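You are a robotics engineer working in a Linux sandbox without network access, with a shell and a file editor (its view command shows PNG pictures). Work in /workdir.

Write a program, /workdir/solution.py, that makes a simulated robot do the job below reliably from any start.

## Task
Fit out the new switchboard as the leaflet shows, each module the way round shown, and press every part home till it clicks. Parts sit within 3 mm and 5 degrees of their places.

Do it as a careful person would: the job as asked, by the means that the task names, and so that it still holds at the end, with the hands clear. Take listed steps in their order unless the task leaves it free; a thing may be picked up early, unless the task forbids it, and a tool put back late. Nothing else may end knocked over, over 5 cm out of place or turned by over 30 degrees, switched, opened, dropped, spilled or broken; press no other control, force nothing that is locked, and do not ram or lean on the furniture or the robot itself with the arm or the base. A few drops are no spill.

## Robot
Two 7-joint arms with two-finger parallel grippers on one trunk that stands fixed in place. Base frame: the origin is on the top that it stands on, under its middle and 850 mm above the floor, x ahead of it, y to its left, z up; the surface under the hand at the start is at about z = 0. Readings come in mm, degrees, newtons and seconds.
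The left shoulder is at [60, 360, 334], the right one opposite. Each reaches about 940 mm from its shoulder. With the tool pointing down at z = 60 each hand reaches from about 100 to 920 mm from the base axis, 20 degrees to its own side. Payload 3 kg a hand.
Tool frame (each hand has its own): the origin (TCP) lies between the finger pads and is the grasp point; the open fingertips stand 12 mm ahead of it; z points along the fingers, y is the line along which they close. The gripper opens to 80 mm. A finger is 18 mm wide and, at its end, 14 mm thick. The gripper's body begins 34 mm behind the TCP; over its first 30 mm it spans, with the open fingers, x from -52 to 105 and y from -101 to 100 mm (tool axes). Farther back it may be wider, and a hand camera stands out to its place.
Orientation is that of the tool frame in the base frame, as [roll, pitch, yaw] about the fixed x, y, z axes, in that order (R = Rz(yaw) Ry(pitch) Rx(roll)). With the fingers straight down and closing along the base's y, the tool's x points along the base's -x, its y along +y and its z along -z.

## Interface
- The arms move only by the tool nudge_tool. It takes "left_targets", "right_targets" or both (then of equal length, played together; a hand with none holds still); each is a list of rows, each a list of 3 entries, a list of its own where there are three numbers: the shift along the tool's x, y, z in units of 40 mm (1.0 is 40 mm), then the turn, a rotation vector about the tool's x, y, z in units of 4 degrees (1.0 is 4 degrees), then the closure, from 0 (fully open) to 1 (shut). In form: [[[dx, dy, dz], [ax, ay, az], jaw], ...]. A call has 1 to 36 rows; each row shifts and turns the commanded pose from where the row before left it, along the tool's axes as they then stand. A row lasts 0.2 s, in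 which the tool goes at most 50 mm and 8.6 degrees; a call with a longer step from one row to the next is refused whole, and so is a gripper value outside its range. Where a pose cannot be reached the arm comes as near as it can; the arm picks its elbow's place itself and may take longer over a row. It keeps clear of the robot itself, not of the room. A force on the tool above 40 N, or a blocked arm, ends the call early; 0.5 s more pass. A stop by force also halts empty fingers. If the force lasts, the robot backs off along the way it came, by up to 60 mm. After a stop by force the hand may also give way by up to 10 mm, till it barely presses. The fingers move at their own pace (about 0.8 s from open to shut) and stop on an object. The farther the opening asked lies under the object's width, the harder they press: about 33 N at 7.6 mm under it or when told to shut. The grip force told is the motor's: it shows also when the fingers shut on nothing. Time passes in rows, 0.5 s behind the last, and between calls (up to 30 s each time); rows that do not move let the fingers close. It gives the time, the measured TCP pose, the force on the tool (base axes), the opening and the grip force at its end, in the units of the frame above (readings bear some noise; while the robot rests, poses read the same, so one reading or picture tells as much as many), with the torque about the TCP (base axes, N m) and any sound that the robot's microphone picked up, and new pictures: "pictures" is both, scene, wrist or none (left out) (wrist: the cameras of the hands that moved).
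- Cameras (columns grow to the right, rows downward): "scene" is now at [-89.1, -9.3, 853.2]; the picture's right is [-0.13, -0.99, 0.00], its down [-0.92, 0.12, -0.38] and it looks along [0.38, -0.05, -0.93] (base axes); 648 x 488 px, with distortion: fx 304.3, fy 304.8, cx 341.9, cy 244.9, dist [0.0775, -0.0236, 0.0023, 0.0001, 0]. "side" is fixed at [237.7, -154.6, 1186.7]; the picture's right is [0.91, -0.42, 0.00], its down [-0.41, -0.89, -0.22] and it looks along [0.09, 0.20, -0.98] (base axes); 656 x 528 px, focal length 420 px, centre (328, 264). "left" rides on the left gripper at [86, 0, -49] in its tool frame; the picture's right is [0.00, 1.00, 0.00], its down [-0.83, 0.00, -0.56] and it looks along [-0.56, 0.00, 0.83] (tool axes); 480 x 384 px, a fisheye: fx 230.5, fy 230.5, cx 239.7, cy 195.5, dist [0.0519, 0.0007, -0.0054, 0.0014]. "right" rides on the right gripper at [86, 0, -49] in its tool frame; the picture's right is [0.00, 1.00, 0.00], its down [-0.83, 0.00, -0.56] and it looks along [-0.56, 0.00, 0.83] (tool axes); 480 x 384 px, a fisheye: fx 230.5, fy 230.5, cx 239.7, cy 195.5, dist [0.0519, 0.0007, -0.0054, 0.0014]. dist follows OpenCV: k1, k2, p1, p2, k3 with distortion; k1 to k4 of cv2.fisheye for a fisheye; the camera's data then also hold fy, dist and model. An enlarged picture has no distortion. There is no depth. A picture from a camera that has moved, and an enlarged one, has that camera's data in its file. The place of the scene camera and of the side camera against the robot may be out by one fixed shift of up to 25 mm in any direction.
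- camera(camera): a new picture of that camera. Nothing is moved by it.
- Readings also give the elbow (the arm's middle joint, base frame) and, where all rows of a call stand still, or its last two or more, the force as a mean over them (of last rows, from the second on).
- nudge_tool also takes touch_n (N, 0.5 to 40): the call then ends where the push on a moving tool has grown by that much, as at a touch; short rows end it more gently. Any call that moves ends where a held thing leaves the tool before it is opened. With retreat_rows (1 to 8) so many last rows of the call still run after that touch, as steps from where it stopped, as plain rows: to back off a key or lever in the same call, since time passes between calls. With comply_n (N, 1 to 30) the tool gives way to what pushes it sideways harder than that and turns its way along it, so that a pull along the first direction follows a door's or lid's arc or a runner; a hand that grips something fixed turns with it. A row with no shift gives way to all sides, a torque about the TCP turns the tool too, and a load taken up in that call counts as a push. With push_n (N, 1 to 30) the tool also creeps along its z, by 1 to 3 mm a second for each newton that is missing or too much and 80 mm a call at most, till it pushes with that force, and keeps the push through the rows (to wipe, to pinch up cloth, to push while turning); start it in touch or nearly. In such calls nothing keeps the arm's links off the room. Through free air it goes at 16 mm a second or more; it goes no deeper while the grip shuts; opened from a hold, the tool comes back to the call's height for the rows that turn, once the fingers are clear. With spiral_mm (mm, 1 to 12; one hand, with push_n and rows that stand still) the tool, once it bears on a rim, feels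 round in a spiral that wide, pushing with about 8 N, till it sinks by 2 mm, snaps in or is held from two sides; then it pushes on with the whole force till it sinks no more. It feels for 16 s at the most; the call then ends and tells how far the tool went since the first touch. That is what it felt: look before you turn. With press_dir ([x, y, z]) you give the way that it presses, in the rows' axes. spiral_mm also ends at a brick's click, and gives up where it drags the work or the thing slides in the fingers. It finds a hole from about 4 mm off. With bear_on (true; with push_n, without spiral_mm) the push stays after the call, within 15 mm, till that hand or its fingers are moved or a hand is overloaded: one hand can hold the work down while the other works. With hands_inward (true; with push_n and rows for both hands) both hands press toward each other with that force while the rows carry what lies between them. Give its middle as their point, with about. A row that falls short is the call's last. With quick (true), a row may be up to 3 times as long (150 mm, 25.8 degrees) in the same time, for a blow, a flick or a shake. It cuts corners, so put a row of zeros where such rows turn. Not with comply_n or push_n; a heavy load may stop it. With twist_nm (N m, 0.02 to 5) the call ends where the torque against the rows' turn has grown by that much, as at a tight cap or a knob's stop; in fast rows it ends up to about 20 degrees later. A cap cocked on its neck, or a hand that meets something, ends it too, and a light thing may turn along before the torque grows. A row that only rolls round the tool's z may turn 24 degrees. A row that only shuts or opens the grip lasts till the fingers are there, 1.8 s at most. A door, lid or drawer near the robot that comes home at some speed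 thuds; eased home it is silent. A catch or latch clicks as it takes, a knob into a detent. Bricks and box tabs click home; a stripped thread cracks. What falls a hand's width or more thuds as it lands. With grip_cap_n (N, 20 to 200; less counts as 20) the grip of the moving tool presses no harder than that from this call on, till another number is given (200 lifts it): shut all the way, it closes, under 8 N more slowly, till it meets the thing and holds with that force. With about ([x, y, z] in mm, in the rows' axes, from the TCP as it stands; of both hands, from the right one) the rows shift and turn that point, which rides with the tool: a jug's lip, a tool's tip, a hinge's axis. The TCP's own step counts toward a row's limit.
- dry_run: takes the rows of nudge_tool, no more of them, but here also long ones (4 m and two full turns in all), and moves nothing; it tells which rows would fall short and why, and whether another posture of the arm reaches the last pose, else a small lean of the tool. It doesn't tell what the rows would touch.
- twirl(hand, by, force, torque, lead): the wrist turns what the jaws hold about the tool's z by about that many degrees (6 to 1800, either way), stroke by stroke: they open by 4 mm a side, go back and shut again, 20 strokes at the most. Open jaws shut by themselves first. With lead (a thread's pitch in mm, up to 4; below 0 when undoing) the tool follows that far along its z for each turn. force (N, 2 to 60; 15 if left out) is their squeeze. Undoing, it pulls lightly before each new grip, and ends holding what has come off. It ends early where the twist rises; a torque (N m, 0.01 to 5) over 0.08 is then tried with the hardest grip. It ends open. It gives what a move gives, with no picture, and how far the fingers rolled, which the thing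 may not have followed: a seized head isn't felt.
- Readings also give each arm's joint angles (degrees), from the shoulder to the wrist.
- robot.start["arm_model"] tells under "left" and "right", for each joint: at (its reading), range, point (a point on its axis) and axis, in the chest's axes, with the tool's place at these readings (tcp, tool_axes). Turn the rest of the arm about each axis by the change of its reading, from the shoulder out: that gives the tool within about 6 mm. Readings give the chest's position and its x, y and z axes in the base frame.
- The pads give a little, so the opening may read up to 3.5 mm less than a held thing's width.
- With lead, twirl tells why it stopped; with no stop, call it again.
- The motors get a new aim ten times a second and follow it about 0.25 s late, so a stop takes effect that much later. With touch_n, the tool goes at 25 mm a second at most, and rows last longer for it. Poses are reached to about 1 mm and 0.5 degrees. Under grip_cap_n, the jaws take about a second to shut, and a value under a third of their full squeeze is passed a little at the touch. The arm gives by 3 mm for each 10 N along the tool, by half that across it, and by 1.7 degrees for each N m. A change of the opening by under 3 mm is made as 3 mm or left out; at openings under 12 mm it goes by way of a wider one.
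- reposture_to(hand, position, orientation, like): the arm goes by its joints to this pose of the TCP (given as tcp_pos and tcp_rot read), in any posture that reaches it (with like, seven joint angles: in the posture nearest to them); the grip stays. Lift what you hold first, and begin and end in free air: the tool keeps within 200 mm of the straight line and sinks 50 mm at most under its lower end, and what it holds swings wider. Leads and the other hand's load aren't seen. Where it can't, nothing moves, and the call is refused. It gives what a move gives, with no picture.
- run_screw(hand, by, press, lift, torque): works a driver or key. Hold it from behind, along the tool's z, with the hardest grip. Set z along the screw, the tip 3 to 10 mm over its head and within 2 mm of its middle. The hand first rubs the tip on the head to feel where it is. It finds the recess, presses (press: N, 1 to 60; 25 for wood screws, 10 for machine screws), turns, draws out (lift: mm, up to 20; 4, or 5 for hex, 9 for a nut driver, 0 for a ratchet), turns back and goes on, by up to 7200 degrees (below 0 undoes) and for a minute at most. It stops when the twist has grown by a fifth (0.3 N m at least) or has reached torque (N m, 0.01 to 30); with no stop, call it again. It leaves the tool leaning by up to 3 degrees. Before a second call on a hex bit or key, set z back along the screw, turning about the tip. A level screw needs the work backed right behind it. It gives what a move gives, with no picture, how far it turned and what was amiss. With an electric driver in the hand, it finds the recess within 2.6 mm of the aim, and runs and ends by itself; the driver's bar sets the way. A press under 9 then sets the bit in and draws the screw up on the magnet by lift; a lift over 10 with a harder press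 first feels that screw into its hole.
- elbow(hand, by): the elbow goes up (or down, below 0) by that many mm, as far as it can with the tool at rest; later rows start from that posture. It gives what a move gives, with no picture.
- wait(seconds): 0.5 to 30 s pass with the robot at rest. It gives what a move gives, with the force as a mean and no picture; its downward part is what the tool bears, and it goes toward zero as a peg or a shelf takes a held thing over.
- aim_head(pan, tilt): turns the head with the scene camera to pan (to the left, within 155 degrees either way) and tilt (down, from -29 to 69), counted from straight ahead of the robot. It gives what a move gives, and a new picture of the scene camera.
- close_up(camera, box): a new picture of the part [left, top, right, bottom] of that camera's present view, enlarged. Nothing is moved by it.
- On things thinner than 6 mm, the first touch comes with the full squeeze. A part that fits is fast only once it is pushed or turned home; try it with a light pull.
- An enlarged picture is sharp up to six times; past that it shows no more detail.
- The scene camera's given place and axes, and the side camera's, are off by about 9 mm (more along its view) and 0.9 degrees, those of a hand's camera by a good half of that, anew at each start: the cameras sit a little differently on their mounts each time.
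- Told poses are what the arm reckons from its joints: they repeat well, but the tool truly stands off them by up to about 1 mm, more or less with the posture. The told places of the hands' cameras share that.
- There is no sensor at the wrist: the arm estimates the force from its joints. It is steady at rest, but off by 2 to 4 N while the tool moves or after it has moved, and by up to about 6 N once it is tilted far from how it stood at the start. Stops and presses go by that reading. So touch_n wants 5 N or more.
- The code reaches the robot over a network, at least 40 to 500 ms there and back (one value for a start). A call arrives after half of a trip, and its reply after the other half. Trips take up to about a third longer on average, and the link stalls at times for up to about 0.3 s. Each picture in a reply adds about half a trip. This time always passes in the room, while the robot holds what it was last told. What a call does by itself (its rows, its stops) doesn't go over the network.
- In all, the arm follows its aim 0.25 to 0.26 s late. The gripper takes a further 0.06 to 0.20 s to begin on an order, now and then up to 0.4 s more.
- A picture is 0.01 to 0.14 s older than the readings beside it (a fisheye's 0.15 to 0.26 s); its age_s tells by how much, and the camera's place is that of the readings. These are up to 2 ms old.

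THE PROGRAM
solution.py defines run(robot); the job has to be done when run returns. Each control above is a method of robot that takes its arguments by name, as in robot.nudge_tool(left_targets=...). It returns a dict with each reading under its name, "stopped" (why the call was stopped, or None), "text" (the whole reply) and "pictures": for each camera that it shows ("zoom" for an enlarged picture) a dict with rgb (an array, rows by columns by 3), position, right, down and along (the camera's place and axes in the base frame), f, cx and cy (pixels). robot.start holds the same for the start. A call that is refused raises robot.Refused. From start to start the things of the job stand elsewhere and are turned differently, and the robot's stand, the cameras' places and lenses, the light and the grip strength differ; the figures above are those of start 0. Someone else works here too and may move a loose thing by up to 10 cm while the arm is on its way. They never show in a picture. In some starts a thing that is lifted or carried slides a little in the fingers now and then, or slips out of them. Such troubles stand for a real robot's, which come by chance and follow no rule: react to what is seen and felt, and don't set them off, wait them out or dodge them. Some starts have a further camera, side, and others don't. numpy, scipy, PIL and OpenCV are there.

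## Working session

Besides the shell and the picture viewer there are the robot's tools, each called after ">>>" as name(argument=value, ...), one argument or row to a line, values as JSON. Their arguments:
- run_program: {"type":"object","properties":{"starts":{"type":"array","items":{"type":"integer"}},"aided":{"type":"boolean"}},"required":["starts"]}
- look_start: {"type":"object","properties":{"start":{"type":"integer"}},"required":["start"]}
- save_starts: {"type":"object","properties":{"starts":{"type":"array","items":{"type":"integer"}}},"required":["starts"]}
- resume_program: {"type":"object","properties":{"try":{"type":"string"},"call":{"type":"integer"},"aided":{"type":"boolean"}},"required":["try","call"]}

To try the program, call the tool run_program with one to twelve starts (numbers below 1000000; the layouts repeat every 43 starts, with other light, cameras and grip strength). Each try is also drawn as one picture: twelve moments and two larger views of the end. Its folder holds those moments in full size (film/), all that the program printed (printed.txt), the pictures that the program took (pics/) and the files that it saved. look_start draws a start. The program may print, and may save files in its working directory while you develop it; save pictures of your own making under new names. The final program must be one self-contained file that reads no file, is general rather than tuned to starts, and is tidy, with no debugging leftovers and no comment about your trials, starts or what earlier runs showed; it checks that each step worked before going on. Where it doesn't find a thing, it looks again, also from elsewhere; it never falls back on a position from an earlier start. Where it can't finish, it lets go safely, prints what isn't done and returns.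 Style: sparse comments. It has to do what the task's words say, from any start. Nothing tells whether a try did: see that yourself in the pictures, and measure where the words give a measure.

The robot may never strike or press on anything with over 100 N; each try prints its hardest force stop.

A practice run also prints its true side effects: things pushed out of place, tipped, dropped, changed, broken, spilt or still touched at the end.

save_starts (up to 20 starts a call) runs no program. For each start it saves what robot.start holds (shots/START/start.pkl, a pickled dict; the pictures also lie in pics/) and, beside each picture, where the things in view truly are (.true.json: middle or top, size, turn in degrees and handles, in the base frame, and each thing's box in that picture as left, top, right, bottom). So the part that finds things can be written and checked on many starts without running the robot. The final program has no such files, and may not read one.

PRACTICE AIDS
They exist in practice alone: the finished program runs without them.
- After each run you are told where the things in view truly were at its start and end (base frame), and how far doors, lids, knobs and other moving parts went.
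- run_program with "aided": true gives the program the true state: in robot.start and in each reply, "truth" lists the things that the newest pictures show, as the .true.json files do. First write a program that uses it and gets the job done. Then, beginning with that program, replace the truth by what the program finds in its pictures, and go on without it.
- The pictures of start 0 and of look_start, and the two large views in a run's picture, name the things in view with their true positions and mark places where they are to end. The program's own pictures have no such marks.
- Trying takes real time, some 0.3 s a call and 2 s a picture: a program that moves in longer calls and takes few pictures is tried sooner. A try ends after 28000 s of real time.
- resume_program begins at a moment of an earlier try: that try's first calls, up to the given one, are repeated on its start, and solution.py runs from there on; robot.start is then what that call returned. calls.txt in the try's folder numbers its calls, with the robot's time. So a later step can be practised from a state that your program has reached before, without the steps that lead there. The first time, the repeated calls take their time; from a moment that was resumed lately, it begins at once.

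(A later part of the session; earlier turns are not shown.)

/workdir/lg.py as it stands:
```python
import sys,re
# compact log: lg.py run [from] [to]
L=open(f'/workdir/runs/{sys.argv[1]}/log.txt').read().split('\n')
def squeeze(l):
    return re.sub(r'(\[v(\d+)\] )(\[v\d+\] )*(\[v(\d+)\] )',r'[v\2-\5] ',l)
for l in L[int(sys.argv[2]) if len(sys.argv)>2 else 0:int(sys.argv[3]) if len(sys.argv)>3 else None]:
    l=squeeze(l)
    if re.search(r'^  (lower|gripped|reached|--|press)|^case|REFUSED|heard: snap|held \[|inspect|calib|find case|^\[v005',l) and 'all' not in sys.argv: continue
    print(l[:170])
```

```bash
cd /workdir && ls src && wc -l src/*.py && grep -n "def " src/*.py | cut -c1-170
```

```text
a_head.py
b_shapes.py
c_vision.py
d_motion.py
e_job.py
e_job_old.py
   75 src/a_head.py
  217 src/b_shapes.py
  272 src/c_vision.py
  340 src/d_motion.py
  596 src/e_job.py
  321 src/e_job_old.py
 1821 total
src/a_head.py:16:def turn(axes, angles):
src/a_head.py:20:def pose(position=(0, 0, 0), rotation=np.eye(3)):
src/a_head.py:26:def flat(x, y, z, yaw=0.0):
src/a_head.py:30:def pointing_down(position, yaw, lean=0.0):
src/a_head.py:35:def shifted(matrix, by):
src/a_head.py:39:def twisted(matrix, twist):
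src/a_head.py:44:def twist_between(first, second):
src/a_head.py:49:def apply(matrix, points):
src/a_head.py:53:def yaw_of(matrix):
src/a_head.py:57:def lean_of(tool):
src/a_head.py:61:def tilt_of(matrix):
src/a_head.py:65:def wrap(angle, period=360):
src/a_head.py:69:def norm(vectors):
src/a_head.py:73:def apart(first, second):
src/b_shapes.py:4:def path(*corners, piece=5):
src/b_shapes.py:13:def rectangle(width, length, z, x=0, y=0, piece=5):
src/b_shapes.py:18:def circle(diameter, z, x=0, y=0):
src/b_shapes.py:25:def uprights(width, length, low, high):
src/b_shapes.py:30:def block(width, length, low, high, x=0, y=0):
src/b_shapes.py:34:def drum(diameter, low, high):
src/b_shapes.py:38:def unblocked(points, eye, blockers):
src/b_shapes.py:54:    def __init__(self, edges, blocks, spots, lookalikes=(0,), attitude=np.eye(4)):
src/b_shapes.py:61:    def is_bare(self, points):
src/b_shapes.py:64:    def solid(self, place):
src/b_shapes.py:67:    def tipped(self, yaw, tilt):
src/b_shapes.py:80:def module(width, colour, edges=(), blocks=(), spots=(), lookalikes=QUARTERS):
src/b_shapes.py:88:def bare_module(width, colour, edges=(), blocks=()):
src/b_shapes.py:100:def rocker(colour):
src/b_shapes.py:101:    def sloped(points):
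src/b_shapes.py:110:def holed(colour, holes, edges=(), blocks=()):
src/b_shapes.py:120:def cap(colour):
src/b_shapes.py:127:def bare_cap(colour, pins):
src/b_shapes.py:137:def bare_knob():
src/b_shapes.py:144:def case():
src/b_shapes.py:154:def cover():
src/b_shapes.py:186:def module_rests(yaw, width, tilts=(25, 55, 85, 120, 154)):
src/b_shapes.py:208:def joined(parts, lookalikes=(0,)):
src/b_shapes.py:216:def assembly(parts):
src/c_vision.py:10:    def __init__(self, picture, told, mount, blockers):
src/c_vision.py:17:    def project(self, points, camera=None):
src/c_vision.py:21:    def sample(self, pixels):
src/c_vision.py:25:    def shows(self, points, blockers=()):
src/c_vision.py:30:    def edge_maps(self, z, corner, size, cell):
src/c_vision.py:55:    def __init__(self, view, shape, place, reach, blockers=()):
src/c_vision.py:81:    def moves(self, place, camera=None):
src/c_vision.py:85:    def nearest(self, moves, width):
src/c_vision.py:92:    def slopes(self, place):
src/c_vision.py:95:    def best_twist(self, place, spans, step):
src/c_vision.py:112:def fit(view, shape, place, spans, slack, blockers=()):
src/c_vision.py:138:def fit_freely(view, shape, place, span, tilt=0):
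src/c_vision.py:150:def colour_misfit(view, shape, place):
src/c_vision.py:163:def likely_places(view, shape, level, window, count):
src/c_vision.py:195:    def is_likely(self):
src/c_vision.py:202:def weigh(view, kind, place, borne):
src/c_vision.py:207:def is_over(case, place):
src/c_vision.py:211:def fit_fallen(view, shape, place):
src/c_vision.py:223:def fit_upright(view, shape, place):
src/c_vision.py:228:def small_sightings(view, kind, window, case, levels):
src/c_vision.py:238:def shows_through(view, board, case, part):
src/c_vision.py:249:def cover_sightings(view, window):
src/c_vision.py:255:def is_same(view, part, likelier):
src/c_vision.py:263:def recognise(view, kinds, window, case, levels):
src/d_motion.py:29:    def place(self):
src/d_motion.py:33:def free_lean(z, height):
src/d_motion.py:39:    def __init__(self, start, side):
src/d_motion.py:44:    def chain(self, joints):
src/d_motion.py:54:    def postures(self, tool):
src/d_motion.py:84:    def features(joints):
src/d_motion.py:91:    def wrist_gap(joints):
src/d_motion.py:102:    def body_gap(self, joints):
src/d_motion.py:109:    def strain(self, joints):
src/d_motion.py:122:    def room(self, tool):
src/d_motion.py:127:    def ease(self, tool):
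src/d_motion.py:132:    def outward(self, place):
src/d_motion.py:136:    def is_cramped(self, tool):
src/d_motion.py:140:    def leaning(self, tool, angle):
src/d_motion.py:144:    def follow(self, joints, tools, height):
src/d_motion.py:169:    def strays(self, first, last, line, height, tilt):
src/d_motion.py:177:    def thinned(self, joints, postures, *route):
src/d_motion.py:189:    def climb(self, place, height):
src/d_motion.py:195:    def leg(self, joints, tool, goal, height):
src/d_motion.py:216:    def ways(self, joints, tool, goal, height):
src/d_motion.py:225:    def plan(self, joints, tool, goal, height):
src/d_motion.py:236:    def __init__(self, robot, side):
src/d_motion.py:246:    def reading(self, name):
src/d_motion.py:250:    def tool(self):
src/d_motion.py:253:    def listen(self, reply):
src/d_motion.py:257:    def take_in(self, reply, goal):
src/d_motion.py:270:    def glide(self, stations, **options):
src/d_motion.py:276:    def nudge(self, goal=None, opening=None, pace=15, **options):
src/d_motion.py:283:    def rub(self, radius):
src/d_motion.py:287:    def adopt(self, joints):
src/d_motion.py:303:    def travel(self, goal, height=CARRY_HEIGHT):
src/d_motion.py:321:    def blocks(self):
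src/d_motion.py:327:    def look(self, points):
src/e_job.py:29:def handling_of_fallen(kind):
src/e_job.py:60:def square(x, y, half, z):
src/e_job.py:64:def corners(kind, place):
src/e_job.py:69:def upright(tool):
src/e_job.py:73:def unrolled(tool):
src/e_job.py:77:def at_height(tool, z):
src/e_job.py:81:def lookout(x, y, yaw=0):
src/e_job.py:85:def is_near(tool, other, gap):
src/e_job.py:89:def grip_width(kind, hold):
src/e_job.py:93:def fallen_kinds(kind):
src/e_job.py:98:    def __init__(self, robot):
src/e_job.py:109:    def use(self, side):
src/e_job.py:120:    def is_board(self, view, part):
src/e_job.py:123:    def note(self, view, kinds, window, least=FAIR):
src/e_job.py:135:    def lose_sight(self, kind, y):
src/e_job.py:139:    def plan_searches(self, kind):
src/e_job.py:144:    def overlook(self, window, yaw=0):
src/e_job.py:149:    def search(self, kind, window, yaw):
src/e_job.py:159:    def find_case(self):
src/e_job.py:177:    def calibrate(self):
src/e_job.py:191:            def misfit(values):
src/e_job.py:204:    def read_tray(self):
src/e_job.py:217:    def way_round(self, part):
src/e_job.py:227:    def finger_room(self, kind, place, hold):
src/e_job.py:237:    def choose_hold(self, part, seat):
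src/e_job.py:257:    def hover(self, part, hold):
src/e_job.py:261:    def vantage(self, part, hold):
src/e_job.py:265:    def is_solid(self, part):
src/e_job.py:275:    def reach(self, goal):
src/e_job.py:281:    def approach(self, kind, seat):
src/e_job.py:312:    def lower(self, goal, gap):
src/e_job.py:325:    def take(self, kind, place, hold):
src/e_job.py:353:    def bare_ground(self):
src/e_job.py:358:        def clutter(place):
src/e_job.py:364:    def stand_up(self, part, hold):
src/e_job.py:385:    def fetch(self, kind, seat):
src/e_job.py:396:    def track_case(self, view, blockers):
src/e_job.py:405:    def sight_seat(self, seat):
src/e_job.py:422:    def release(self):
src/e_job.py:428:    def put_back(self):
src/e_job.py:440:    def insert(self, kind, seat):
src/e_job.py:445:        def goal(above, aside=(0, 0)):
src/e_job.py:478:    def inspect(self, kind, seat):
src/e_job.py:493:    def press(self, kind, seat, most):
src/e_job.py:523:    def install(self, kind, seat):
src/e_job.py:553:    def back_off(self, kind, seat):
src/e_job.py:567:    def attempt(self, action, *arguments):
src/e_job.py:575:    def run(self):
src/e_job.py:595:def run(robot):
src/e_job_old.py:35:def square(x, y, half, z):
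src/e_job_old.py:39:def corners(kind, place):
src/e_job_old.py:45:    def __init__(self, robot):
src/e_job_old.py:53:    def use(self, side):
src/e_job_old.py:64:    def on_case(self, place):
src/e_job_old.py:67:    def note(self, view, kinds, window, least=FAIR):
src/e_job_old.py:76:    def overlook(self, window, yaw=0):
src/e_job_old.py:81:    def find_case(self):
src/e_job_old.py:90:    def calibrate(self):
src/e_job_old.py:106:            def misfit(values):
src/e_job_old.py:119:    def read_tray(self):
src/e_job_old.py:132:    def way_round(self, part):
src/e_job_old.py:139:    def finger_room(self, part, tool):
src/e_job_old.py:149:    def choose_grip(self, part, seat):
src/e_job_old.py:164:    def approach(self, kind, seat):
src/e_job_old.py:195:    def lower(self, goal, gap):
src/e_job_old.py:208:    def pick(self, kind, seat):
src/e_job_old.py:228:    def sight_seat(self, kind, seat):
src/e_job_old.py:245:    def place(self, kind, seat):
src/e_job_old.py:249:        def goal(above):
src/e_job_old.py:270:    def inspect(self, kind, seat):
src/e_job_old.py:278:    def press(self, kind, seat, x=0, y=0):
src/e_job_old.py:298:    def run(self):
src/e_job_old.py:320:def run(robot):
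```

```bash
cd /workdir && sed -n 264,278p runs/043_start93/calls.txt | cut -c1-420; python3 lg.py 043_start96 0 120 all | cut -c1-220 | head -70
```

```text
264 399.3 s nudge_tool
265 400.9 s nudge_tool
266 401.0 s close_up
267 402.4 s nudge_tool
268 403.3 s nudge_tool
269 404.3 s nudge_tool
270 407.3 s nudge_tool
271 408.1 s nudge_tool
272 408.9 s nudge_tool
273 409.9 s nudge_tool
274 411.5 s nudge_tool
275 412.9 s nudge_tool
276 414.7 s reposture_to
277 416.9 s reposture_to
278 418.6 s reposture_to
===== black rocker t 0.0 call 0
[v001] find case [(array([251.75,  13.94,   5.27]), 146, 0.76), (array([251.73,  13.98,   5.23]), -34, 0.46), (array([271.12,   0.56,   5.05]), -34, 0.22), (array([270.95
[v002-004] calib [  2.16  -2.25   4.4    0.26   0.1   -0.02 252.7   12.15 146.13] [0.8, 0.85, 0.86] 0.2889933024229028
[v005-007] [('black rocker', [235.0, 427.0], -90, 0.77), ('red lamp rocker', [235.0, 387.0], -90, 0.68), ('grey outlet', [308.0, 407.0], -90, 0.61), ('black rocker', [235
REFUSED [  24.  -10.   17.  172.  159.   -2. -118.] [242. 261.  99.]
REFUSED [ -10.    9.   51.  163.  148.  -13. -108.] [233. 266.  73.]
REFUSED [-26.  11.  72. 167. 130. -14. -86.] [233. 266.  73.]
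ESCAPE
REFUSED [ -10.    9.   51.  163.  148.  -13. -108.] [233. 266.  73.]
REFUSED [-37.  12.  80. 166. 136. -17. -94.] [233. 266.  83.]
REFUSED [   7.    8.   29.  161.  163.  -12. -128.] [233. 266.  73.]
ESCAPE
REFUSED [ -10.    9.   51.  163.  148.  -13. -108.] [233. 266.  73.]
REFUSED [-26.  11.  72. 167. 130. -14. -86.] [233. 266.  73.]
REFUSED [   7.    8.   29.  161.  163.  -12. -128.] [233. 266.  73.]
ESCAPE
REFUSED [ -10.    9.   51.  163.  148.  -13. -108.] [233. 266.  73.]
REFUSED [-26.  11.  72. 167. 130. -14. -86.] [233. 266.  73.]
REFUSED [   7.    8.   29.  161.  163.  -12. -128.] [233. 266.  73.]
ESCAPE
REFUSED [ -10.    9.   51.  163.  148.  -13. -108.] [233. 266.  73.]
REFUSED [-26.  11.  72. 167. 130. -14. -86.] [233. 266.  73.]
REFUSED [   7.    8.   29.  161.  163.  -12. -128.] [233. 266.  73.]
PRINT install: the left arm finds no way to [233. 266.  73.]
[v008] close black rocker [233.62 426.9    4.  ] -90.1 sup 0.83 ev 40 cost 272 hold 90
  lower end [-0.22  0.1  -0.2 ] [ 0.3 -0.7  0.3]
  gripped 21.0 34.5
  -- over t 157.9 call 94
[v009] held [ 0.27  0.32 -0.12  0.1   9.12 -0.34] 0.77 0.78
case [0.45 0.49 0.07] 0.8
  lower end [-0.02  0.43  0.83] [-0.1  0.4  3.3]
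  reached 15.7 of 14.9
  -- placed t 165.1 call 100
[v010] inspect [ 0.43  2.66 15.63 -1.65  0.19 -0.07] 0.74
case [ 0.3   0.07 -0.03] 0.81
  lower end [ 0.64 -0.55 10.3 ] [ 0.8 -0.5  0.9]
   ! FORCE 115 stopped in row 1 (left hand): the force on the tool passed its limit at 40 N (the readings are from after the stop); the commanded pose is now the measured
   ! 115 [282. -36.  60.] w 0.0 ['heard: snap'] stopped in row 1 (left hand): the force on the tool passed its limit at 40 N (the readings are from after the stop); the c
  press 8.3/1 8.0/4 7.9/8 7.5/13 7.1/15 6.2/16 6.1/19 2.2/13 1.5/16 1.4/18 CLICK
===== black rocker t 185.0 call 117
[v011] close black rocker [232.83 346.89   4.  ] -90.0 sup 0.84 ev 41 cost 324 hold 90
  lower end [-0.23 -0.49 -0.1 ] [ 0.7 -0.5 -0.1]
  gripped 21.0 34.0
  -- over t 238.4 call 144
[v012] held [ 0.3   0.35 -0.13  0.2   9.26 -0.39] 0.79 0.79
case [-0.48  0.5  -0.1 ] 0.7
  lower end [0.1  0.   0.81] [1.8 0.7 2.9]
  reached 15.7 of 14.9
  -- placed t 246.4 call 150
[v013] inspect [-0.04  2.66 16.21 -1.87 -0.19 -0.18] 0.74
case [-0.06 -0.57 -0.26] 0.67
  lower end [ 0.28  0.43 10.7 ] [1.4 0.2 0.4]
   ! 165 [264. -24.  61.] w 0.0 ['heard: snap'] None
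  press 8.7/0 8.6/3 8.5/7 8.2/13 7.7/15 6.7/18 6.7/20 3.9/16 2.0/16 1.9/20 0.8/23 CLICK
===== blue bell push t 266.1 call 167
[v014] close blue bell push [231.83 226.69   4.  ] -90.0 sup 0.86 ev 42 cost 151 hold 90
  lower end [0.27 0.31 0.5 ] [ 0.8 -0.3 -0.1]
  gripped 21.0 33.4
  -- over t 317.8 call 193
[v015] held [-0.95  0.36  0.74  0.36  0.13 -0.19] 0.81 0.81
case [-0.26  1.92 -0.15] 0.65
[v016] held [-0.79  0.41  0.67  0.42  0.07 -0.32] 0.79 0.79
case [ 0.24 -0.31 -0.09] 0.66
  lower end [ 0.64 -0.38  0.99] [1.  0.5 2.1]
  reached 15.8 of 14.8
  -- placed t 327.8 call 201
[v017] inspect [-0.64  0.4  15.89 -0.13 -0.06  0.17] 0.87
case [-0.41  0.07 -0.11] 0.67
  lower end [ 0.13 -0.02 10.3 ] [ 0.  -1.2  0.8]
   ! 213 [244. -14.  61.] w 0.0 ['heard: snap'] None
```

```bash
cd /workdir && cat src/e_job.py
```

```text
# ---------------------------------------------------------------- the job

# The leaflet's steps; places are in the case's frame, whose y points to the yellow arrow.
SUNK = 12.5
STEPS = [(kind, flat(*place)) for kind, place in (
    ('black rocker', (-56.25, 32, SUNK)), ('black rocker', (-33.75, 32, SUNK)),
    ('blue bell push', (-11.25, 32, SUNK)), ('blank module', (11.25, 32, SUNK)),
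    ('fan regulator', (45, 32, SUNK)),
    ('white outlet', (-45, -32, SUNK)), ('black rocker', (-11.25, -32, SUNK)),
    ('red lamp rocker', (11.25, -32, SUNK)), ('grey outlet', (45, -32, SUNK)),
    (COVER, (0, 0, 36)),
    ('knob', (45, 32, 45.5)),
    ('green cap', (-45, -32, 36.5)), ('orange cap', (45, -32, 36.5)))]


@dataclass
class Handling:
    """How a kind of part is taken, put in and pressed, in its own frame."""
    grips: list         # each the tool's yaw, its place along x, the width between the fingers, and its rank
    height: float       # of the TCP in the grip
    entry: float = 0    # how far over its seat it begins to go in
    let_go: float = 0   # how far over its seat it may be let go
    floor: float = 0    # the level that the fingertips must not pass while they hold it
    spot: np.ndarray = None     # where the fingertips press
    spread: float = 0   # their opening for that


def handling_of_fallen(kind):
    """With the camera's side toward the part's top, a lean of the hand raises that top; other grips only move it."""
    (tilt, height, width), shape = FALLEN[kind][2:], SHAPES[kind]
    x, _, z = apply(shape.attitude, (0, 0, height))
    length = np.ptp(shape.edges[..., 0]) + 1
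    grips = [(0, x, width, 0), (180, x, width, 2 * (tilt < 180)), (90, 0, length, 4), (270, 0, length, 4)]
    return Handling(grips, max(20, z, shape.top - 12))


ACROSS = [(90, 0, 21.7, 0), (270, 0, 21.7, 0), (0, 0, 44, 1), (180, 0, 44, 1)]
ROCKER = Handling(ACROSS, 36.5, 23.5, 20.5, 50.5, flat(4, -7, 35.7))
WIDE = Handling([(yaw, 0, 44, 0) for yaw in QUARTERS], 36.5, 23.5, 20.5, 50.5, flat(0, 0, FACE), spread=14)
CAP = Handling([(90, 0, 13.8, 0), (270, 0, 13.8, 0)], 27, 9, 6, 0, flat(0, 0, 26.2))
HANDLING = {
    'black rocker': ROCKER, 'blue bell push': ROCKER, 'red lamp rocker': ROCKER,
    'blank module': Handling(ACROSS, 36.5, 23.5, 20.5, 50.5, flat(4, 0, FACE)),
    'fan regulator': WIDE, 'white outlet': WIDE, 'grey outlet': WIDE, 'green cap': CAP, 'orange cap': CAP,
    'knob': Handling([(yaw, 0, 25, yaw % 180 == 0) for yaw in QUARTERS], 18, 9.5, 6.5, 0, flat(0, 0, 16)),
    # The cover's middle bar ends lower than the modules, so one edge of the tilted fingers presses it.
    COVER: Handling([(180, 45, 18, 0), (0, 45, 18, 1), (0, -45, 18, 1), (180, -45, 18, 2)], 12.5, 9.5, 11, 46,
                    pose((0, -2, 8), turn('x', 15)) @ flat(0, 14, 0)),
    **{kind: handling_of_fallen(kind) for kind in FALLEN},
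}
PARKING = {'left': pointing_down((380, 500, 380), 180), 'right': pointing_down((280, -620, 400), 135)}
WINDOWS = {'case': [(265, -50, 130), (265, -230, 130), (265, 130, 130)],
           COVER: [(300, -385, 130), (300, -540, 130), (300, -230, 130)],
           'tray': [(305, y, 100) for y in (150, 300, 450)]}
BACK_OF_COUNTER = 430
STEEPEST_LEAN, LEANING_HEIGHT = 72, 38


def square(x, y, half, z):
    return np.array([(x + a * half, y + b * half, z) for a in (-1, 1) for b in (-1, 1)])


def corners(kind, place):
    points = SHAPES[kind].edges.reshape(-1, 3)
    return apply(place, np.stack(np.meshgrid(*np.c_[points.min(0), points.max(0)]), -1).reshape(-1, 3))


def upright(tool):
    return pointing_down(tool[:3, 3], yaw_of(tool))


def unrolled(tool):
    return pointing_down(tool[:3, 3], yaw_of(tool), lean_of(tool))


def at_height(tool, z):
    return shifted(tool, (0, 0, z - tool[2, 3]))


def lookout(x, y, yaw=0):
    return pointing_down((max(x, 345), y, 220), yaw)


def is_near(tool, other, gap):
    return norm((tool - other)[:3, 3] * [1, 1, 0.15]) < gap and abs(wrap(yaw_of(tool) - yaw_of(other))) < 15


def grip_width(kind, hold):
    return next(width for yaw, _, width, _ in HANDLING[kind].grips if abs(wrap(yaw - yaw_of(hold))) < 45)


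def fallen_kinds(kind):
    return [name for name in FALLEN if FALLEN[name][0] == kind]


class Job:
    def __init__(self, robot):
        self.robot = robot
        self.arms = {side: Arm(robot, side) for side in ('left', 'right')}
        self.arm = None
        self.seen, self.fitted, self.barred = [], [], []
        self.case, self.board = None, assembly([])
        self.case_lost, self.case_rough = True, True
        self.tray_yaw, self.tray_end = None, None
        self.released, self.misses = None, 0
        self.dropped, self.searches = {}, []

    def use(self, side):
        """Only one arm at a time is out over the work."""
        if self.arm is not self.arms[side]:
            other = self.arms['right' if side == 'left' else 'left']
            other.travel(PARKING[other.side])
            self.arm, self.case_rough = self.arms[side], True
        if not self.arm.calibrated:
            self.calibrate()

    # ---- finding things

    def is_board(self, view, part):
        return is_over(self.case, part.place) and (part.kind == COVER or shows_through(view, self.board, self.case, part))

    def note(self, view, kinds, window, least=FAIR):
        """Brings what is known of a window of the counter up to date."""
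        levels = [TRAY_FLOOR, COUNTER]
        if self.dropped.keys() & kinds and apart(self.case, flat(*window)) < 135 + window[2]:
            levels.append(CASE_TOP)
        found = [sighting for sighting in recognise(view, kinds, window, self.case, levels)
                 if sighting.support > least and not self.is_board(view, sighting)]
        self.seen = found + [old for old in self.seen if not (
            old.kind in kinds and np.abs(old.place[:2, 3] - window[:2]).max() < window[2] - 8
            or any(apart(old.place, new.place) < 20 for new in found))]
        return found

    def lose_sight(self, kind, y):
        self.seen, self.dropped[kind] = [part for part in self.seen if part.kind != kind], y
        self.plan_searches(kind)

    def plan_searches(self, kind):
        middle = self.dropped.get(kind, 300)
        windows = WINDOWS.get(kind) or [(305, middle + y, 100) for y in (0, -200, 200, -400, 400) if -350 < middle + y < 850]
        self.searches = [(window, yaw) for yaw in (0, 40, -40) for window in windows]

    def overlook(self, window, yaw=0):
        x, y, half = window
        self.arm.travel(lookout(x + 40, y, yaw))
        return self.arm.look(square(x, y, half + (25 if half < 120 else 60), 30))

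    def search(self, kind, window, yaw):
        """Looks for a part that is missing; for a small one, enlarged patch by patch."""
        view = self.overlook(window, yaw)
        if kind == COVER:
            self.note(view, [kind], window)
            return
        for x in 135, 225, 315, 400:
            for y in window[1] - 50, window[1] + 50:
                self.note(self.arm.look(square(x, y, 75, 20)), SMALL_PARTS + fallen_kinds(kind), (x, y, 55), CLEAR)

    def find_case(self):
        board = assembly(STEPS[:len(self.fitted) + bool(self.released)])
        windows = WINDOWS['case'] if self.case is None else [(*self.case[:2, 3], 130), *WINDOWS['case']]
        for yaw in (0, 40, -40):
            for window in windows:
                view = self.overlook(window, yaw)
                fits = [fit_freely(view, board, place @ flat(0, 0, 0, angle), 6)
                        for place in likely_places(view, board, COUNTER, window, 2) for angle in (0, 180)]
                fits = [(borne.mean() - 0.06 * colour_misfit(view, board, place), place) for place, borne in fits]
                log('find case', [(p[:3, 3], round(yaw_of(p)), round(s, 2)) for s, p in fits])
                support, place = max(fits, key=lambda fitted: fitted[0], default=(0, None))
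                if support > FAIR:
                    along = view.camera[:3, 2]
                    self.case = flat(*place[:3, 3] - along * place[2, 3] / along[2], yaw_of(place))
                    self.case_lost, self.case_rough = False, True
                    return
        raise Trouble('the case is nowhere to be seen')

    def calibrate(self):
        """Finds how the hand's camera sits on its mount, from views of the case from three sides."""
        arm, board = self.arm, self.board
        for attempt in range(4):
            if self.case_lost or attempt:
                self.find_case()
            views = []
            for yaw, back, z in ((90, 10, 150), (0, 30, 125), (-90, 20, 110)):
                yaw += yaw_of(self.case) + 25 * attempt
                arm.travel(pointing_down(apply(flat(*self.case[:2, 3], z, yaw), (-back, 0, 0)), yaw))
                view = arm.look(corners('case', self.case))
                place, borne = fit_freely(view, board, self.case, 20)
                views.append((view.told, np.linalg.inv(view.camera) @ place, borne.mean()))

            def misfit(values):
                case = flat(*values[6:8], 0, values[8])
                return np.concatenate([*(twist_between(case, twisted(told, values[:6]) @ seen) * [1, 1, 1, 2, 2, 2]
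                                         for told, seen, _ in views), values[:6] * [0.1, 0.1, 0.1, 1, 1, 1]])

            result = least_squares(misfit, np.r_[arm.mount, self.case[:2, 3], yaw_of(self.case)])
            log('calib', result.x, [round(v[2], 2) for v in views], np.abs(result.fun[:-6]).max())
            if np.abs(result.fun[:-6]).max() < 1.5 and min(support for _, _, support in views) > FAIR:
                arm.mount, arm.calibrated = result.x[:6], True
                self.case = flat(*result.x[6:8], 0, result.x[8])
                return
        raise Trouble(f'the {arm.side} camera cannot be calibrated')

    def read_tray(self):
        """The parts lie on the tray all one way round, which the rockers show."""
        for yaw in (0, 40, -40):
            for window in WINDOWS['tray']:
                self.note(self.overlook(window, yaw), SMALL_PARTS, window, CLEAR)
            log([(s.kind, s.place[:2, 3].round().tolist(), round(yaw_of(s.place)), round(s.support, 2)) for s in self.seen])
            yaws = np.array([yaw_of(part.place) for part in self.seen if SHAPES[part.kind].lookalikes != (0,)])
            agreeing = (np.abs(wrap(yaws[:, None] - yaws)) < 6).sum(1)
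            if agreeing.max(initial=0) >= 3:
                self.tray_yaw, self.tray_end = yaws[agreeing.argmax()], max(part.place[1, 3] for part in self.seen) + 45
                return
        raise Trouble('the tray of parts is nowhere to be seen')

    def way_round(self, part):
        """A part that looks the same both ways round is taken to lie as the others do."""
        if SHAPES[part.kind].lookalikes == (0,):
            period = 1 if part.kind == 'knob' else 180
            off = yaw_of(part.place) - self.tray_yaw
            return part.place @ flat(0, 0, 0, wrap(off, period) - off)
        return part.place

    # ---- taking a part

    def finger_room(self, kind, place, hold):
        """The free space beside the fingers when they lie against the part."""
        room, back = 30, np.linalg.inv(place @ hold)
        for other in self.seen:
            if apart(other.place, place) > 20 and other.kind != COVER:
                x, y, z = apply(back @ other.place, SHAPES[other.kind].edges.reshape(-1, 3)).T
                beside = (z < FINGER_REACH + 2) & (np.abs(x) < 11)
                room = min([room, *(np.abs(y[beside]) - grip_width(kind, hold) / 2 - 14)])
        return room

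    def choose_hold(self, part, seat):
        """The cost of the easiest grip on a part, and the tool's pose for it in the part's frame."""
        way, place, ease, options = HANDLING[part.kind], self.way_round(part), self.arm.kinematics.ease, []
        for yaw, slide, _, rank in way.grips:
            hold = pointing_down((slide, 0, way.height), yaw)
            tool = place @ hold
            if part.kind != COVER:
                tool = pointing_down(tool[:3, 3], yaw_of(tool), -9 * self.arm.kinematics.is_cramped(tool))
                hold = np.linalg.inv(place) @ tool
            x, _, z = apply(tool, HAND_RIM).T
            too_far = max(0, (x - 0.7 * z).max() - BACK_OF_COUNTER)
            failures = sum(is_near(tool, bad, 12) for bad in self.barred)
            cost = (ease(tool) + ease(shifted(tool, (0, 0, 28)))
                    + (0 if part.kind in FALLEN else ease(self.case @ seat @ hold))
                    + (10 * too_far if too_far < 50 or part.kind == COVER else np.inf)
                    + 100 * max(0, 4 - self.finger_room(part.kind, place, hold)) ** 2
                    + 0.3 * abs(wrap(yaw_of(tool) - yaw_of(self.arm.aim))) + 500 * rank + 5000 * failures)
            options.append((cost, hold))
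        return min(options, key=lambda option: option[0])

    def hover(self, part, hold):
        tool = self.way_round(part) @ hold
        return unrolled(shifted(tool, (0, 0, 32 if part.kind in SMALL_PARTS else 46)))

    def vantage(self, part, hold):
        """Where the hand has its last look at a part; how a fallen one lies shows best from high above."""
        return lookout(*part.place[:2, 3] - (60, 0)) if part.kind in FALLEN else self.hover(part, hold)

    def is_solid(self, part):
        """A real part shows the same from a second place, which a chance match, as on the leaflet, does not."""
        x, y, z = part.place[:3, 3]
        self.arm.travel(lookout(x - 30, y + 100))
        view = self.arm.look(square(x, y, 50, z + 21))
        second = weigh(view, part.kind, *fit(view, SHAPES[part.kind], part.place, [3, 3, 0, 0, 0, 0], [3, 3, 2, 3, 3, 2]))
        log('  second look', round(second.support, 2), round(second.evidence))
        show(view, [(SHAPES[part.kind], second.place)])
        return second.support > CLEAR

    def reach(self, goal):
        """Travels to a pose, which stays barred if that fails."""
        self.barred.append(goal)
        self.arm.travel(goal)
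        self.barred.pop()

    def approach(self, kind, seat):
        """Brings the hand over a part of this kind, as a fresh close look shows it; gives the part and the hold."""
        wanted = [kind, *fallen_kinds(kind)]
        for _ in range(20):
            options = [(*self.choose_hold(part, seat), part) for part in self.seen if part.kind in wanted]
            options = [option for option in options if option[0] < np.inf]
            if not options:
                if not self.searches:
                    break
                self.search(kind, *self.searches.pop(0))
                continue
            strays = [option for option in options if option[2].kind in FALLEN or is_over(self.case, option[2].place)]
            _, hold, part = (max(strays, key=lambda option: option[2].evidence) if strays
                             else min(options, key=lambda option: option[0]))
            self.seen.remove(part)
< truncated 26 characters >f.vantage(part, hold))
            x, y = part.place[:2, 3]
            view = self.arm.look(corners(kind, part.place) if kind == COVER else square(x, y, 50, part.place[2, 3] + 21))
            upset = part.kind in FALLEN or kind in self.dropped
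            for part in self.note(view, wanted if kind == COVER else SMALL_PARTS + wanted[1:] * upset, (x, y, 42)):
                show(view, [(SHAPES[part.kind], part.place)])
                if part.kind in wanted:
                    cost, hold = self.choose_hold(part, seat)
                    log('close', part.kind, part.place[:3, 3], round(yaw_of(part.place), 1), 'sup %.2f ev %.0f cost %.0f' % (part.support, part.evidence, cost), 'hold', round(yaw_of(hold)))
                    ready = cost < np.inf and is_near(self.vantage(part, hold), self.arm.aim, 8)
                    if part.support < GOOD or ready and part.kind in FALLEN and not self.is_solid(part):
                        self.seen.remove(part)
                    elif ready:
                        return part, hold
        raise Trouble(f'no {kind} is to be seen within reach')

    def lower(self, goal, gap):
        """Goes down to the goal, making up for the arm's lag from gap mm above it; ends at a touch.

        Gives how far above the goal the tool stands.
        """
        arm = self.arm
        above = shifted(goal, (0, 0, gap))
        if not arm.nudge(above, pace=5, touch_n=9):
            lag = (arm.tool[:3, 3] - above[:3, 3]) * [1, 1, 0]
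            arm.nudge(shifted(goal, -lag), pace=2, touch_n=9)
        log('  lower end', arm.tool[:3, 3] - goal[:3, 3], arm.reading('wrist_force'))
        return arm.tool[2, 3] - goal[2, 3]

    def take(self, kind, place, hold):
        """From above a part: grips it and lifts it."""
        arm, width = self.arm, grip_width(kind, hold)
        tool = place @ hold @ flat(0, (0, 1.3, -1.3)[self.misses % 3], 0)
        hover = at_height(tool, arm.aim[2, 3])
        arm.nudge(hover, opening=width + (7 if is_over(self.case, place) else np.clip(self.finger_room(kind, place, hold), 4, 12)))
        arm.nudge()
        self.misses += 1
        self.barred.append(tool)
        short = self.lower(tool, SHAPES[kind].top + FINGER_REACH + 3 - hold[2, 3])
        if short > (5.5 if kind in FALLEN else 2.5):
            arm.nudge(hover)
            raise Trouble(f'the fingers met something beside the {kind}')
        if short > 2.5:
            arm.nudge(shifted(tool, (0, 0, short + 1)))
        arm.nudge(opening=0)
        log('  gripped', arm.reading('width'), arm.reading('gripper_force'))
        if abs(arm.reading('width') - width + 1) > (7 if kind in FALLEN else 2.5):
            arm.nudge(opening=width + 6)
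            arm.nudge(hover)
            raise Trouble(f'the {kind} is not between the fingers')
        self.seen = [other for other in self.seen if apart(other.place, place) > 10]
        self.released, self.misses, self.barred = None, 0, []
        slide = np.linalg.inv(arm.tool) @ place @ upright(hold)
        slide[1, 3] = 0
        arm.held = Load(kind, place, upright(hold), slide, float(arm.reading('width')))
        arm.nudge(unrolled(hover), pace=6)

    def bare_ground(self):
        """The plainest place on the counter beyond the tray, with room for the hand behind it."""
        view = self.overlook((360, self.tray_end + 200, 130))
        patch = np.stack(np.meshgrid(np.arange(-90, 90, 3), np.arange(-50, 130, 3), 0), -1)[:, :, 0]

        def clutter(place):
            colours = np.log(cv2.GaussianBlur(view.sample(view.project(patch + place)), (0, 0), 2) + 15)
            return np.percentile(norm(colours - np.median(colours, (0, 1))), 97)

        return min(((x, self.tray_end + y, COUNTER) for x in (345, 375) for y in (100, 140, 180, 220)), key=clutter)

    def stand_up(self, part, hold):
        """Sets a fallen part down on bare ground, turned toward upright as far as the hand can lean."""
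        arm, shape, kind = self.arm, SHAPES[part.kind], FALLEN[part.kind][0]
        tilt = tilt_of(part.place @ shape.attitude)
        aside = 0 if tilt > 165 else yaw_of(hold)
        x, y, z = self.bare_ground()
        self.reach(self.hover(part, hold))
        self.take(part.kind, part.place, hold)
        above = pointing_down((x, y, CARRY_HEIGHT), aside - 90)
        tool = pointing_down((x, y, z), aside - 90, min(tilt, STEEPEST_LEAN) if abs(aside) < 45 else 0)
        lowest = apply(tool @ arm.held.place, shape.edges)[..., 2].min()
        log('stand up', part.kind, round(tilt), x, round(y), round(aside), round(lowest, 1))
        arm.travel(above)
        arm.nudge(at_height(tool, CARRY_HEIGHT))
        self.lower(at_height(tool, max(-lowest - 0.5, LEANING_HEIGHT * (lean_of(tool) > 50))), 12)
        self.release()
        self.lose_sight(kind, y)
        self.seen.append(Sighting(kind, flat(x, y, z, yaw_of(above)), FAIR, 0))
        arm.nudge(at_height(arm.aim, CARRY_HEIGHT))
        arm.nudge(above, opening=80)

    def fetch(self, kind, seat):
        for _ in range(5):
            part, hold = self.approach(kind, seat)
            if part.kind == kind:
                self.take(kind, self.way_round(part), hold)
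                return
            self.stand_up(part, hold)
        raise Trouble(f'the {kind} does not stay upright')

    # ---- putting it in

    def track_case(self, view, blockers):
        case, borne = fit(view, self.board, self.case, [5, 5, 0, 0, 0, 1.5], [3, 3, 0, 0, 0, 1], blockers)
        log('case', twist_between(self.case, case)[[0, 1, 5]], round(borne.mean(), 2))
        # The slots repeat, so a case that has been moved may still seem to fit a little way off.
        if borne.mean() < 0.4 or not self.case_rough and apart(case, self.case) > 2.5:
            self.case_lost = True
            raise Trouble('the case is not where it was')
        self.case, self.case_rough = case, False

    def sight_seat(self, seat):
        """From above the seat: how the held part hangs, and where the seat is."""
        arm, load = self.arm, self.arm.held
        shape = joined([(load.kind, np.linalg.inv(load.hold))])
        view = arm.look(np.vstack([corners(load.kind, arm.tool @ load.place), square(*(self.case @ seat)[:2, 3], 50, 36)]))
        held, borne = fit(view, shape, arm.tool @ load.slide, [3, 1, 6, 0, 0, 0], [2, 0.7, 3, 0.4, 0.4, 0.5])
        tipped, better = fit(view, shape, arm.tool @ load.slide, [6, 1, 6, 0, 9, 0], [2, 0.7, 3, 0.4, 3, 0.5])
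        if better.mean() > borne.mean() + 0.15:
            held, borne = tipped, better
        log('held', twist_between(arm.tool, held), round(borne.mean(), 2), round(better.mean(), 2))
        if borne.mean() < GOOD:
            self.put_back()
            raise Trouble(f'the {load.kind} has shifted in the fingers')
        load.slide = np.linalg.inv(arm.tool) @ held
        self.track_case(view, [shape.solid(held)])
        show(view, [(shape, held), (self.board, self.case)])

    def release(self):
        arm, load = self.arm, self.arm.held
        arm.held = None
        arm.nudge(opening=grip_width(load.kind, load.hold) + 7)
        arm.nudge(shifted(arm.aim, (0, 0, 25)), pace=6)

    def put_back(self):
        arm, load = self.arm, self.arm.held
        tool = load.origin @ np.linalg.inv(load.place)
        arm.travel(unrolled(shifted(tool, (0, 0, 30))), 150 if load.kind == COVER else CARRY_HEIGHT)
        arm.nudge(shifted(tool, (0, 0, 30)))
        self.lower(shifted(tool, (0, 0, -1)), 12)
        self.release()
        if is_over(self.case, load.origin) and load.kind not in FALLEN:
            self.released = load
        else:
            self.seen.append(Sighting(load.kind, load.origin, GOOD, 0))

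    def insert(self, kind, seat):
        """Lets go of the held part once it has gone some way into its seat."""
        arm, load, way = self.arm, self.arm.held, HANDLING[kind]
        lift = self.board.top + 5 - seat[2, 3]

        def goal(above, aside=(0, 0)):
            return self.case @ seat @ flat(*aside, above) @ np.linalg.inv(load.place)

        arm.travel(unrolled(goal(lift)), 150 if kind == COVER else CARRY_HEIGHT)
        checkpoint(self, 'over')
        for aside in (0, 0), (0, 0), (1.3, 0), (-1.3, 0), (0, 1.3), (0, -1.3):
            for _ in range(3):
                self.sight_seat(seat)
                off = apart(goal(lift), arm.tool)
                arm.nudge(goal(lift))
                if off < 2:
                    break
            floor = way.floor + 2 * (load.hold[0, 3] < 0)
            depth = max(-1, floor - apply(goal(0), FINGERTIPS)[:, 2].min())
            arm.clicked = False
            reached = depth + self.lower(goal(depth, aside), max(way.entry + 3 - depth, 3))
            log('  reached', round(reached, 1), 'of', round(depth, 1))
            if way.let_go < reached < way.entry + 3 and not floor:
                arm.nudge(push_n=9, spiral_mm=3)
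                reached = arm.tool[2, 3] - goal(0)[2, 3]
                arm.aim = arm.tool
                log('  spiral', round(reached, 1), arm.tool[:3, 3] - goal(0)[:3, 3])
            if reached < max(way.let_go, depth + 1.2):
                self.released = load
                self.release()
                return
            arm.nudge(goal(lift, aside), pace=6)
        if way is CAP and not load.reversed:
            load.hold, load.origin, load.reversed = flat(0, 0, 0, 180) @ load.hold, load.origin @ flat(0, 0, 0, 180), True
        else:
            self.put_back()
        raise Trouble(f'the {kind} does not go in')

    def inspect(self, kind, seat):
        """Looks whether the part that was let go stands in its seat, and the case in its place."""
        arm, shape, way = self.arm, SHAPES[kind], HANDLING[kind]
        hover = self.case @ seat @ flat(0, 0, way.entry + 20) @ self.released.hold
        if norm(arm.tool[:3, 3] - hover[:3, 3]) > 25:
            arm.travel(hover)
        view = arm.look(np.vstack([corners(kind, self.case @ seat), square(*(self.case @ seat)[:2, 3], 45, 40)]))
        place, borne = fit(view, shape, self.case @ seat @ flat(0, 0, way.entry / 2), [3, 3, way.entry / 2 + 2, 0, 0, 0],
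                           [1, 1, 5, 1, 1, 0 if kind == 'knob' else 1], [self.board.solid(self.case)])
        log('inspect', twist_between(self.case @ seat, place), round(borne.mean(), 2))
        show(view, [(shape, place)])
        if kind in SMALL_PARTS or borne.mean() < CLEAR:
            self.track_case(view, [shape.solid(place)])
        return borne.mean() > FAIR

    def press(self, kind, seat, most):
        """Presses a part down with growing force till it clicks; gives how far over its seat it stayed."""
        arm, way = self.arm, HANDLING[kind]
        home = self.case @ seat @ way.spot @ pointing_down((0, 0, FINGER_REACH), yaw_of(self.released.hold))
        hover = shifted(home, (0, 0, way.entry + 6))
        above = at_height(home, max(hover[2, 3], arm.aim[2, 3]))
        if arm.nudge(above, opening=way.spread):
            arm.travel(upright(above))
        arm.nudge(hover)
        rest = arm.reading('wrist_force')[2]
        self.lower(shifted(home, (0, 0, -2)), way.entry)
        trace = []
        rubs = [4.5, 3.5, 2.5] if kind == COVER else []
        for _ in range(24):
            trace.append('%.1f/%.0f' % (arm.tool[2, 3] - home[2, 3], arm.reading('wrist_force')[2] - rest))
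            clicked, force = arm.clicked, arm.reading('wrist_force')[2] - rest
            if force > (22 if clicked else most) or arm.tool[2, 3] < home[2, 3] - 3:
                break
            if rubs and force > 7 and arm.tool[2, 3] > home[2, 3] + 3:
                # The cover lies on the modules' heads; slid about, it drops over them.
                trace.append('RUB')
                arm.rub(rubs.pop())
            elif arm.nudge(shifted(arm.aim, (0, 0, -1.5))) or clicked:
                break
        log('  press', *trace, 'CLICK' if arm.clicked else 'NO CLICK')
        proud = arm.tool[2, 3] - home[2, 3]
        arm.nudge(shifted(hover, (0, 0, 10)), pace=8)
        arm.nudge(upright(arm.aim), opening=80)
        return proud

    def install(self, kind, seat):
        if self.case_lost or self.tray_yaw is None:
            self.use('left')
            if self.case_lost:
                self.find_case()
            if self.tray_yaw is None:
                self.read_tray()
        self.use('right' if kind == COVER else 'left')
        if self.arm.held and self.arm.held.kind in FALLEN:
            self.put_back()
        if not self.released:
            if not self.arm.held:
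                self.fetch(kind, seat)
            self.insert(kind, seat)
        checkpoint(self, 'placed')
        seen = self.inspect(kind, seat)
        proud = self.press(kind, seat, 30 if seen else 8)
        if proud < -2.5:
            self.released = None
            raise Trouble(f'the {kind} is not in its seat')
        if not self.arm.clicked and (proud < HANDLING[kind].entry - 3 or not seen):
            proud = self.press(kind, seat, 32)
        if proud > HANDLING[kind].entry - 3:
            self.take(kind, self.case @ seat @ flat(0, 0, proud), self.released.hold)
        if proud > 2.5 or not self.arm.clicked:
            raise Trouble(f'the {kind} has not clicked home')
        self.released = None
        self.fitted.append((kind, seat))
        self.board = assembly(self.fitted)

    def back_off(self, kind, seat):
        arm = self.arm
        if arm and arm.lost:
            place = arm.tool @ arm.lost.place
            if arm.lost.kind == kind and apart(place, self.case @ seat) < 4:
                self.released = arm.lost
            self.lose_sight(kind, place[1, 3])
            arm.lost = None
        if arm:
            clear = 95 if self.case is not None and is_over(self.case, arm.tool) else 70
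            arm.nudge(unrolled(at_height(arm.tool, max(clear, arm.tool[2, 3]))), pace=8)
            if not arm.held:
                arm.nudge(opening=80)

    def attempt(self, action, *arguments):
        try:
            action(*arguments)
            return True
        except (Trouble, self.robot.Refused) as trouble:
            print(f'{action.__name__}: {trouble}')
            return False

    def run(self):
        for kind, seat in STEPS[len(self.fitted):]:
            checkpoint(self, kind)
            self.plan_searches(kind)
            for _ in range(7):
                if self.attempt(self.install, kind, seat):
                    break
                self.attempt(self.back_off, kind, seat)
            else:
                break
        for arm in self.arms.values():
            if arm.held:
                self.attempt(self.use, arm.side)
                self.attempt(self.put_back)
        if self.arm:
            self.attempt(self.arm.travel, PARKING[self.arm.side])
        undone = [kind for kind, _ in STEPS[len(self.fitted):]]
        print('Not fitted: ' + ', '.join(undone) if undone else 'Every part has clicked home.')


def run(robot):
    Job(robot).run()
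```

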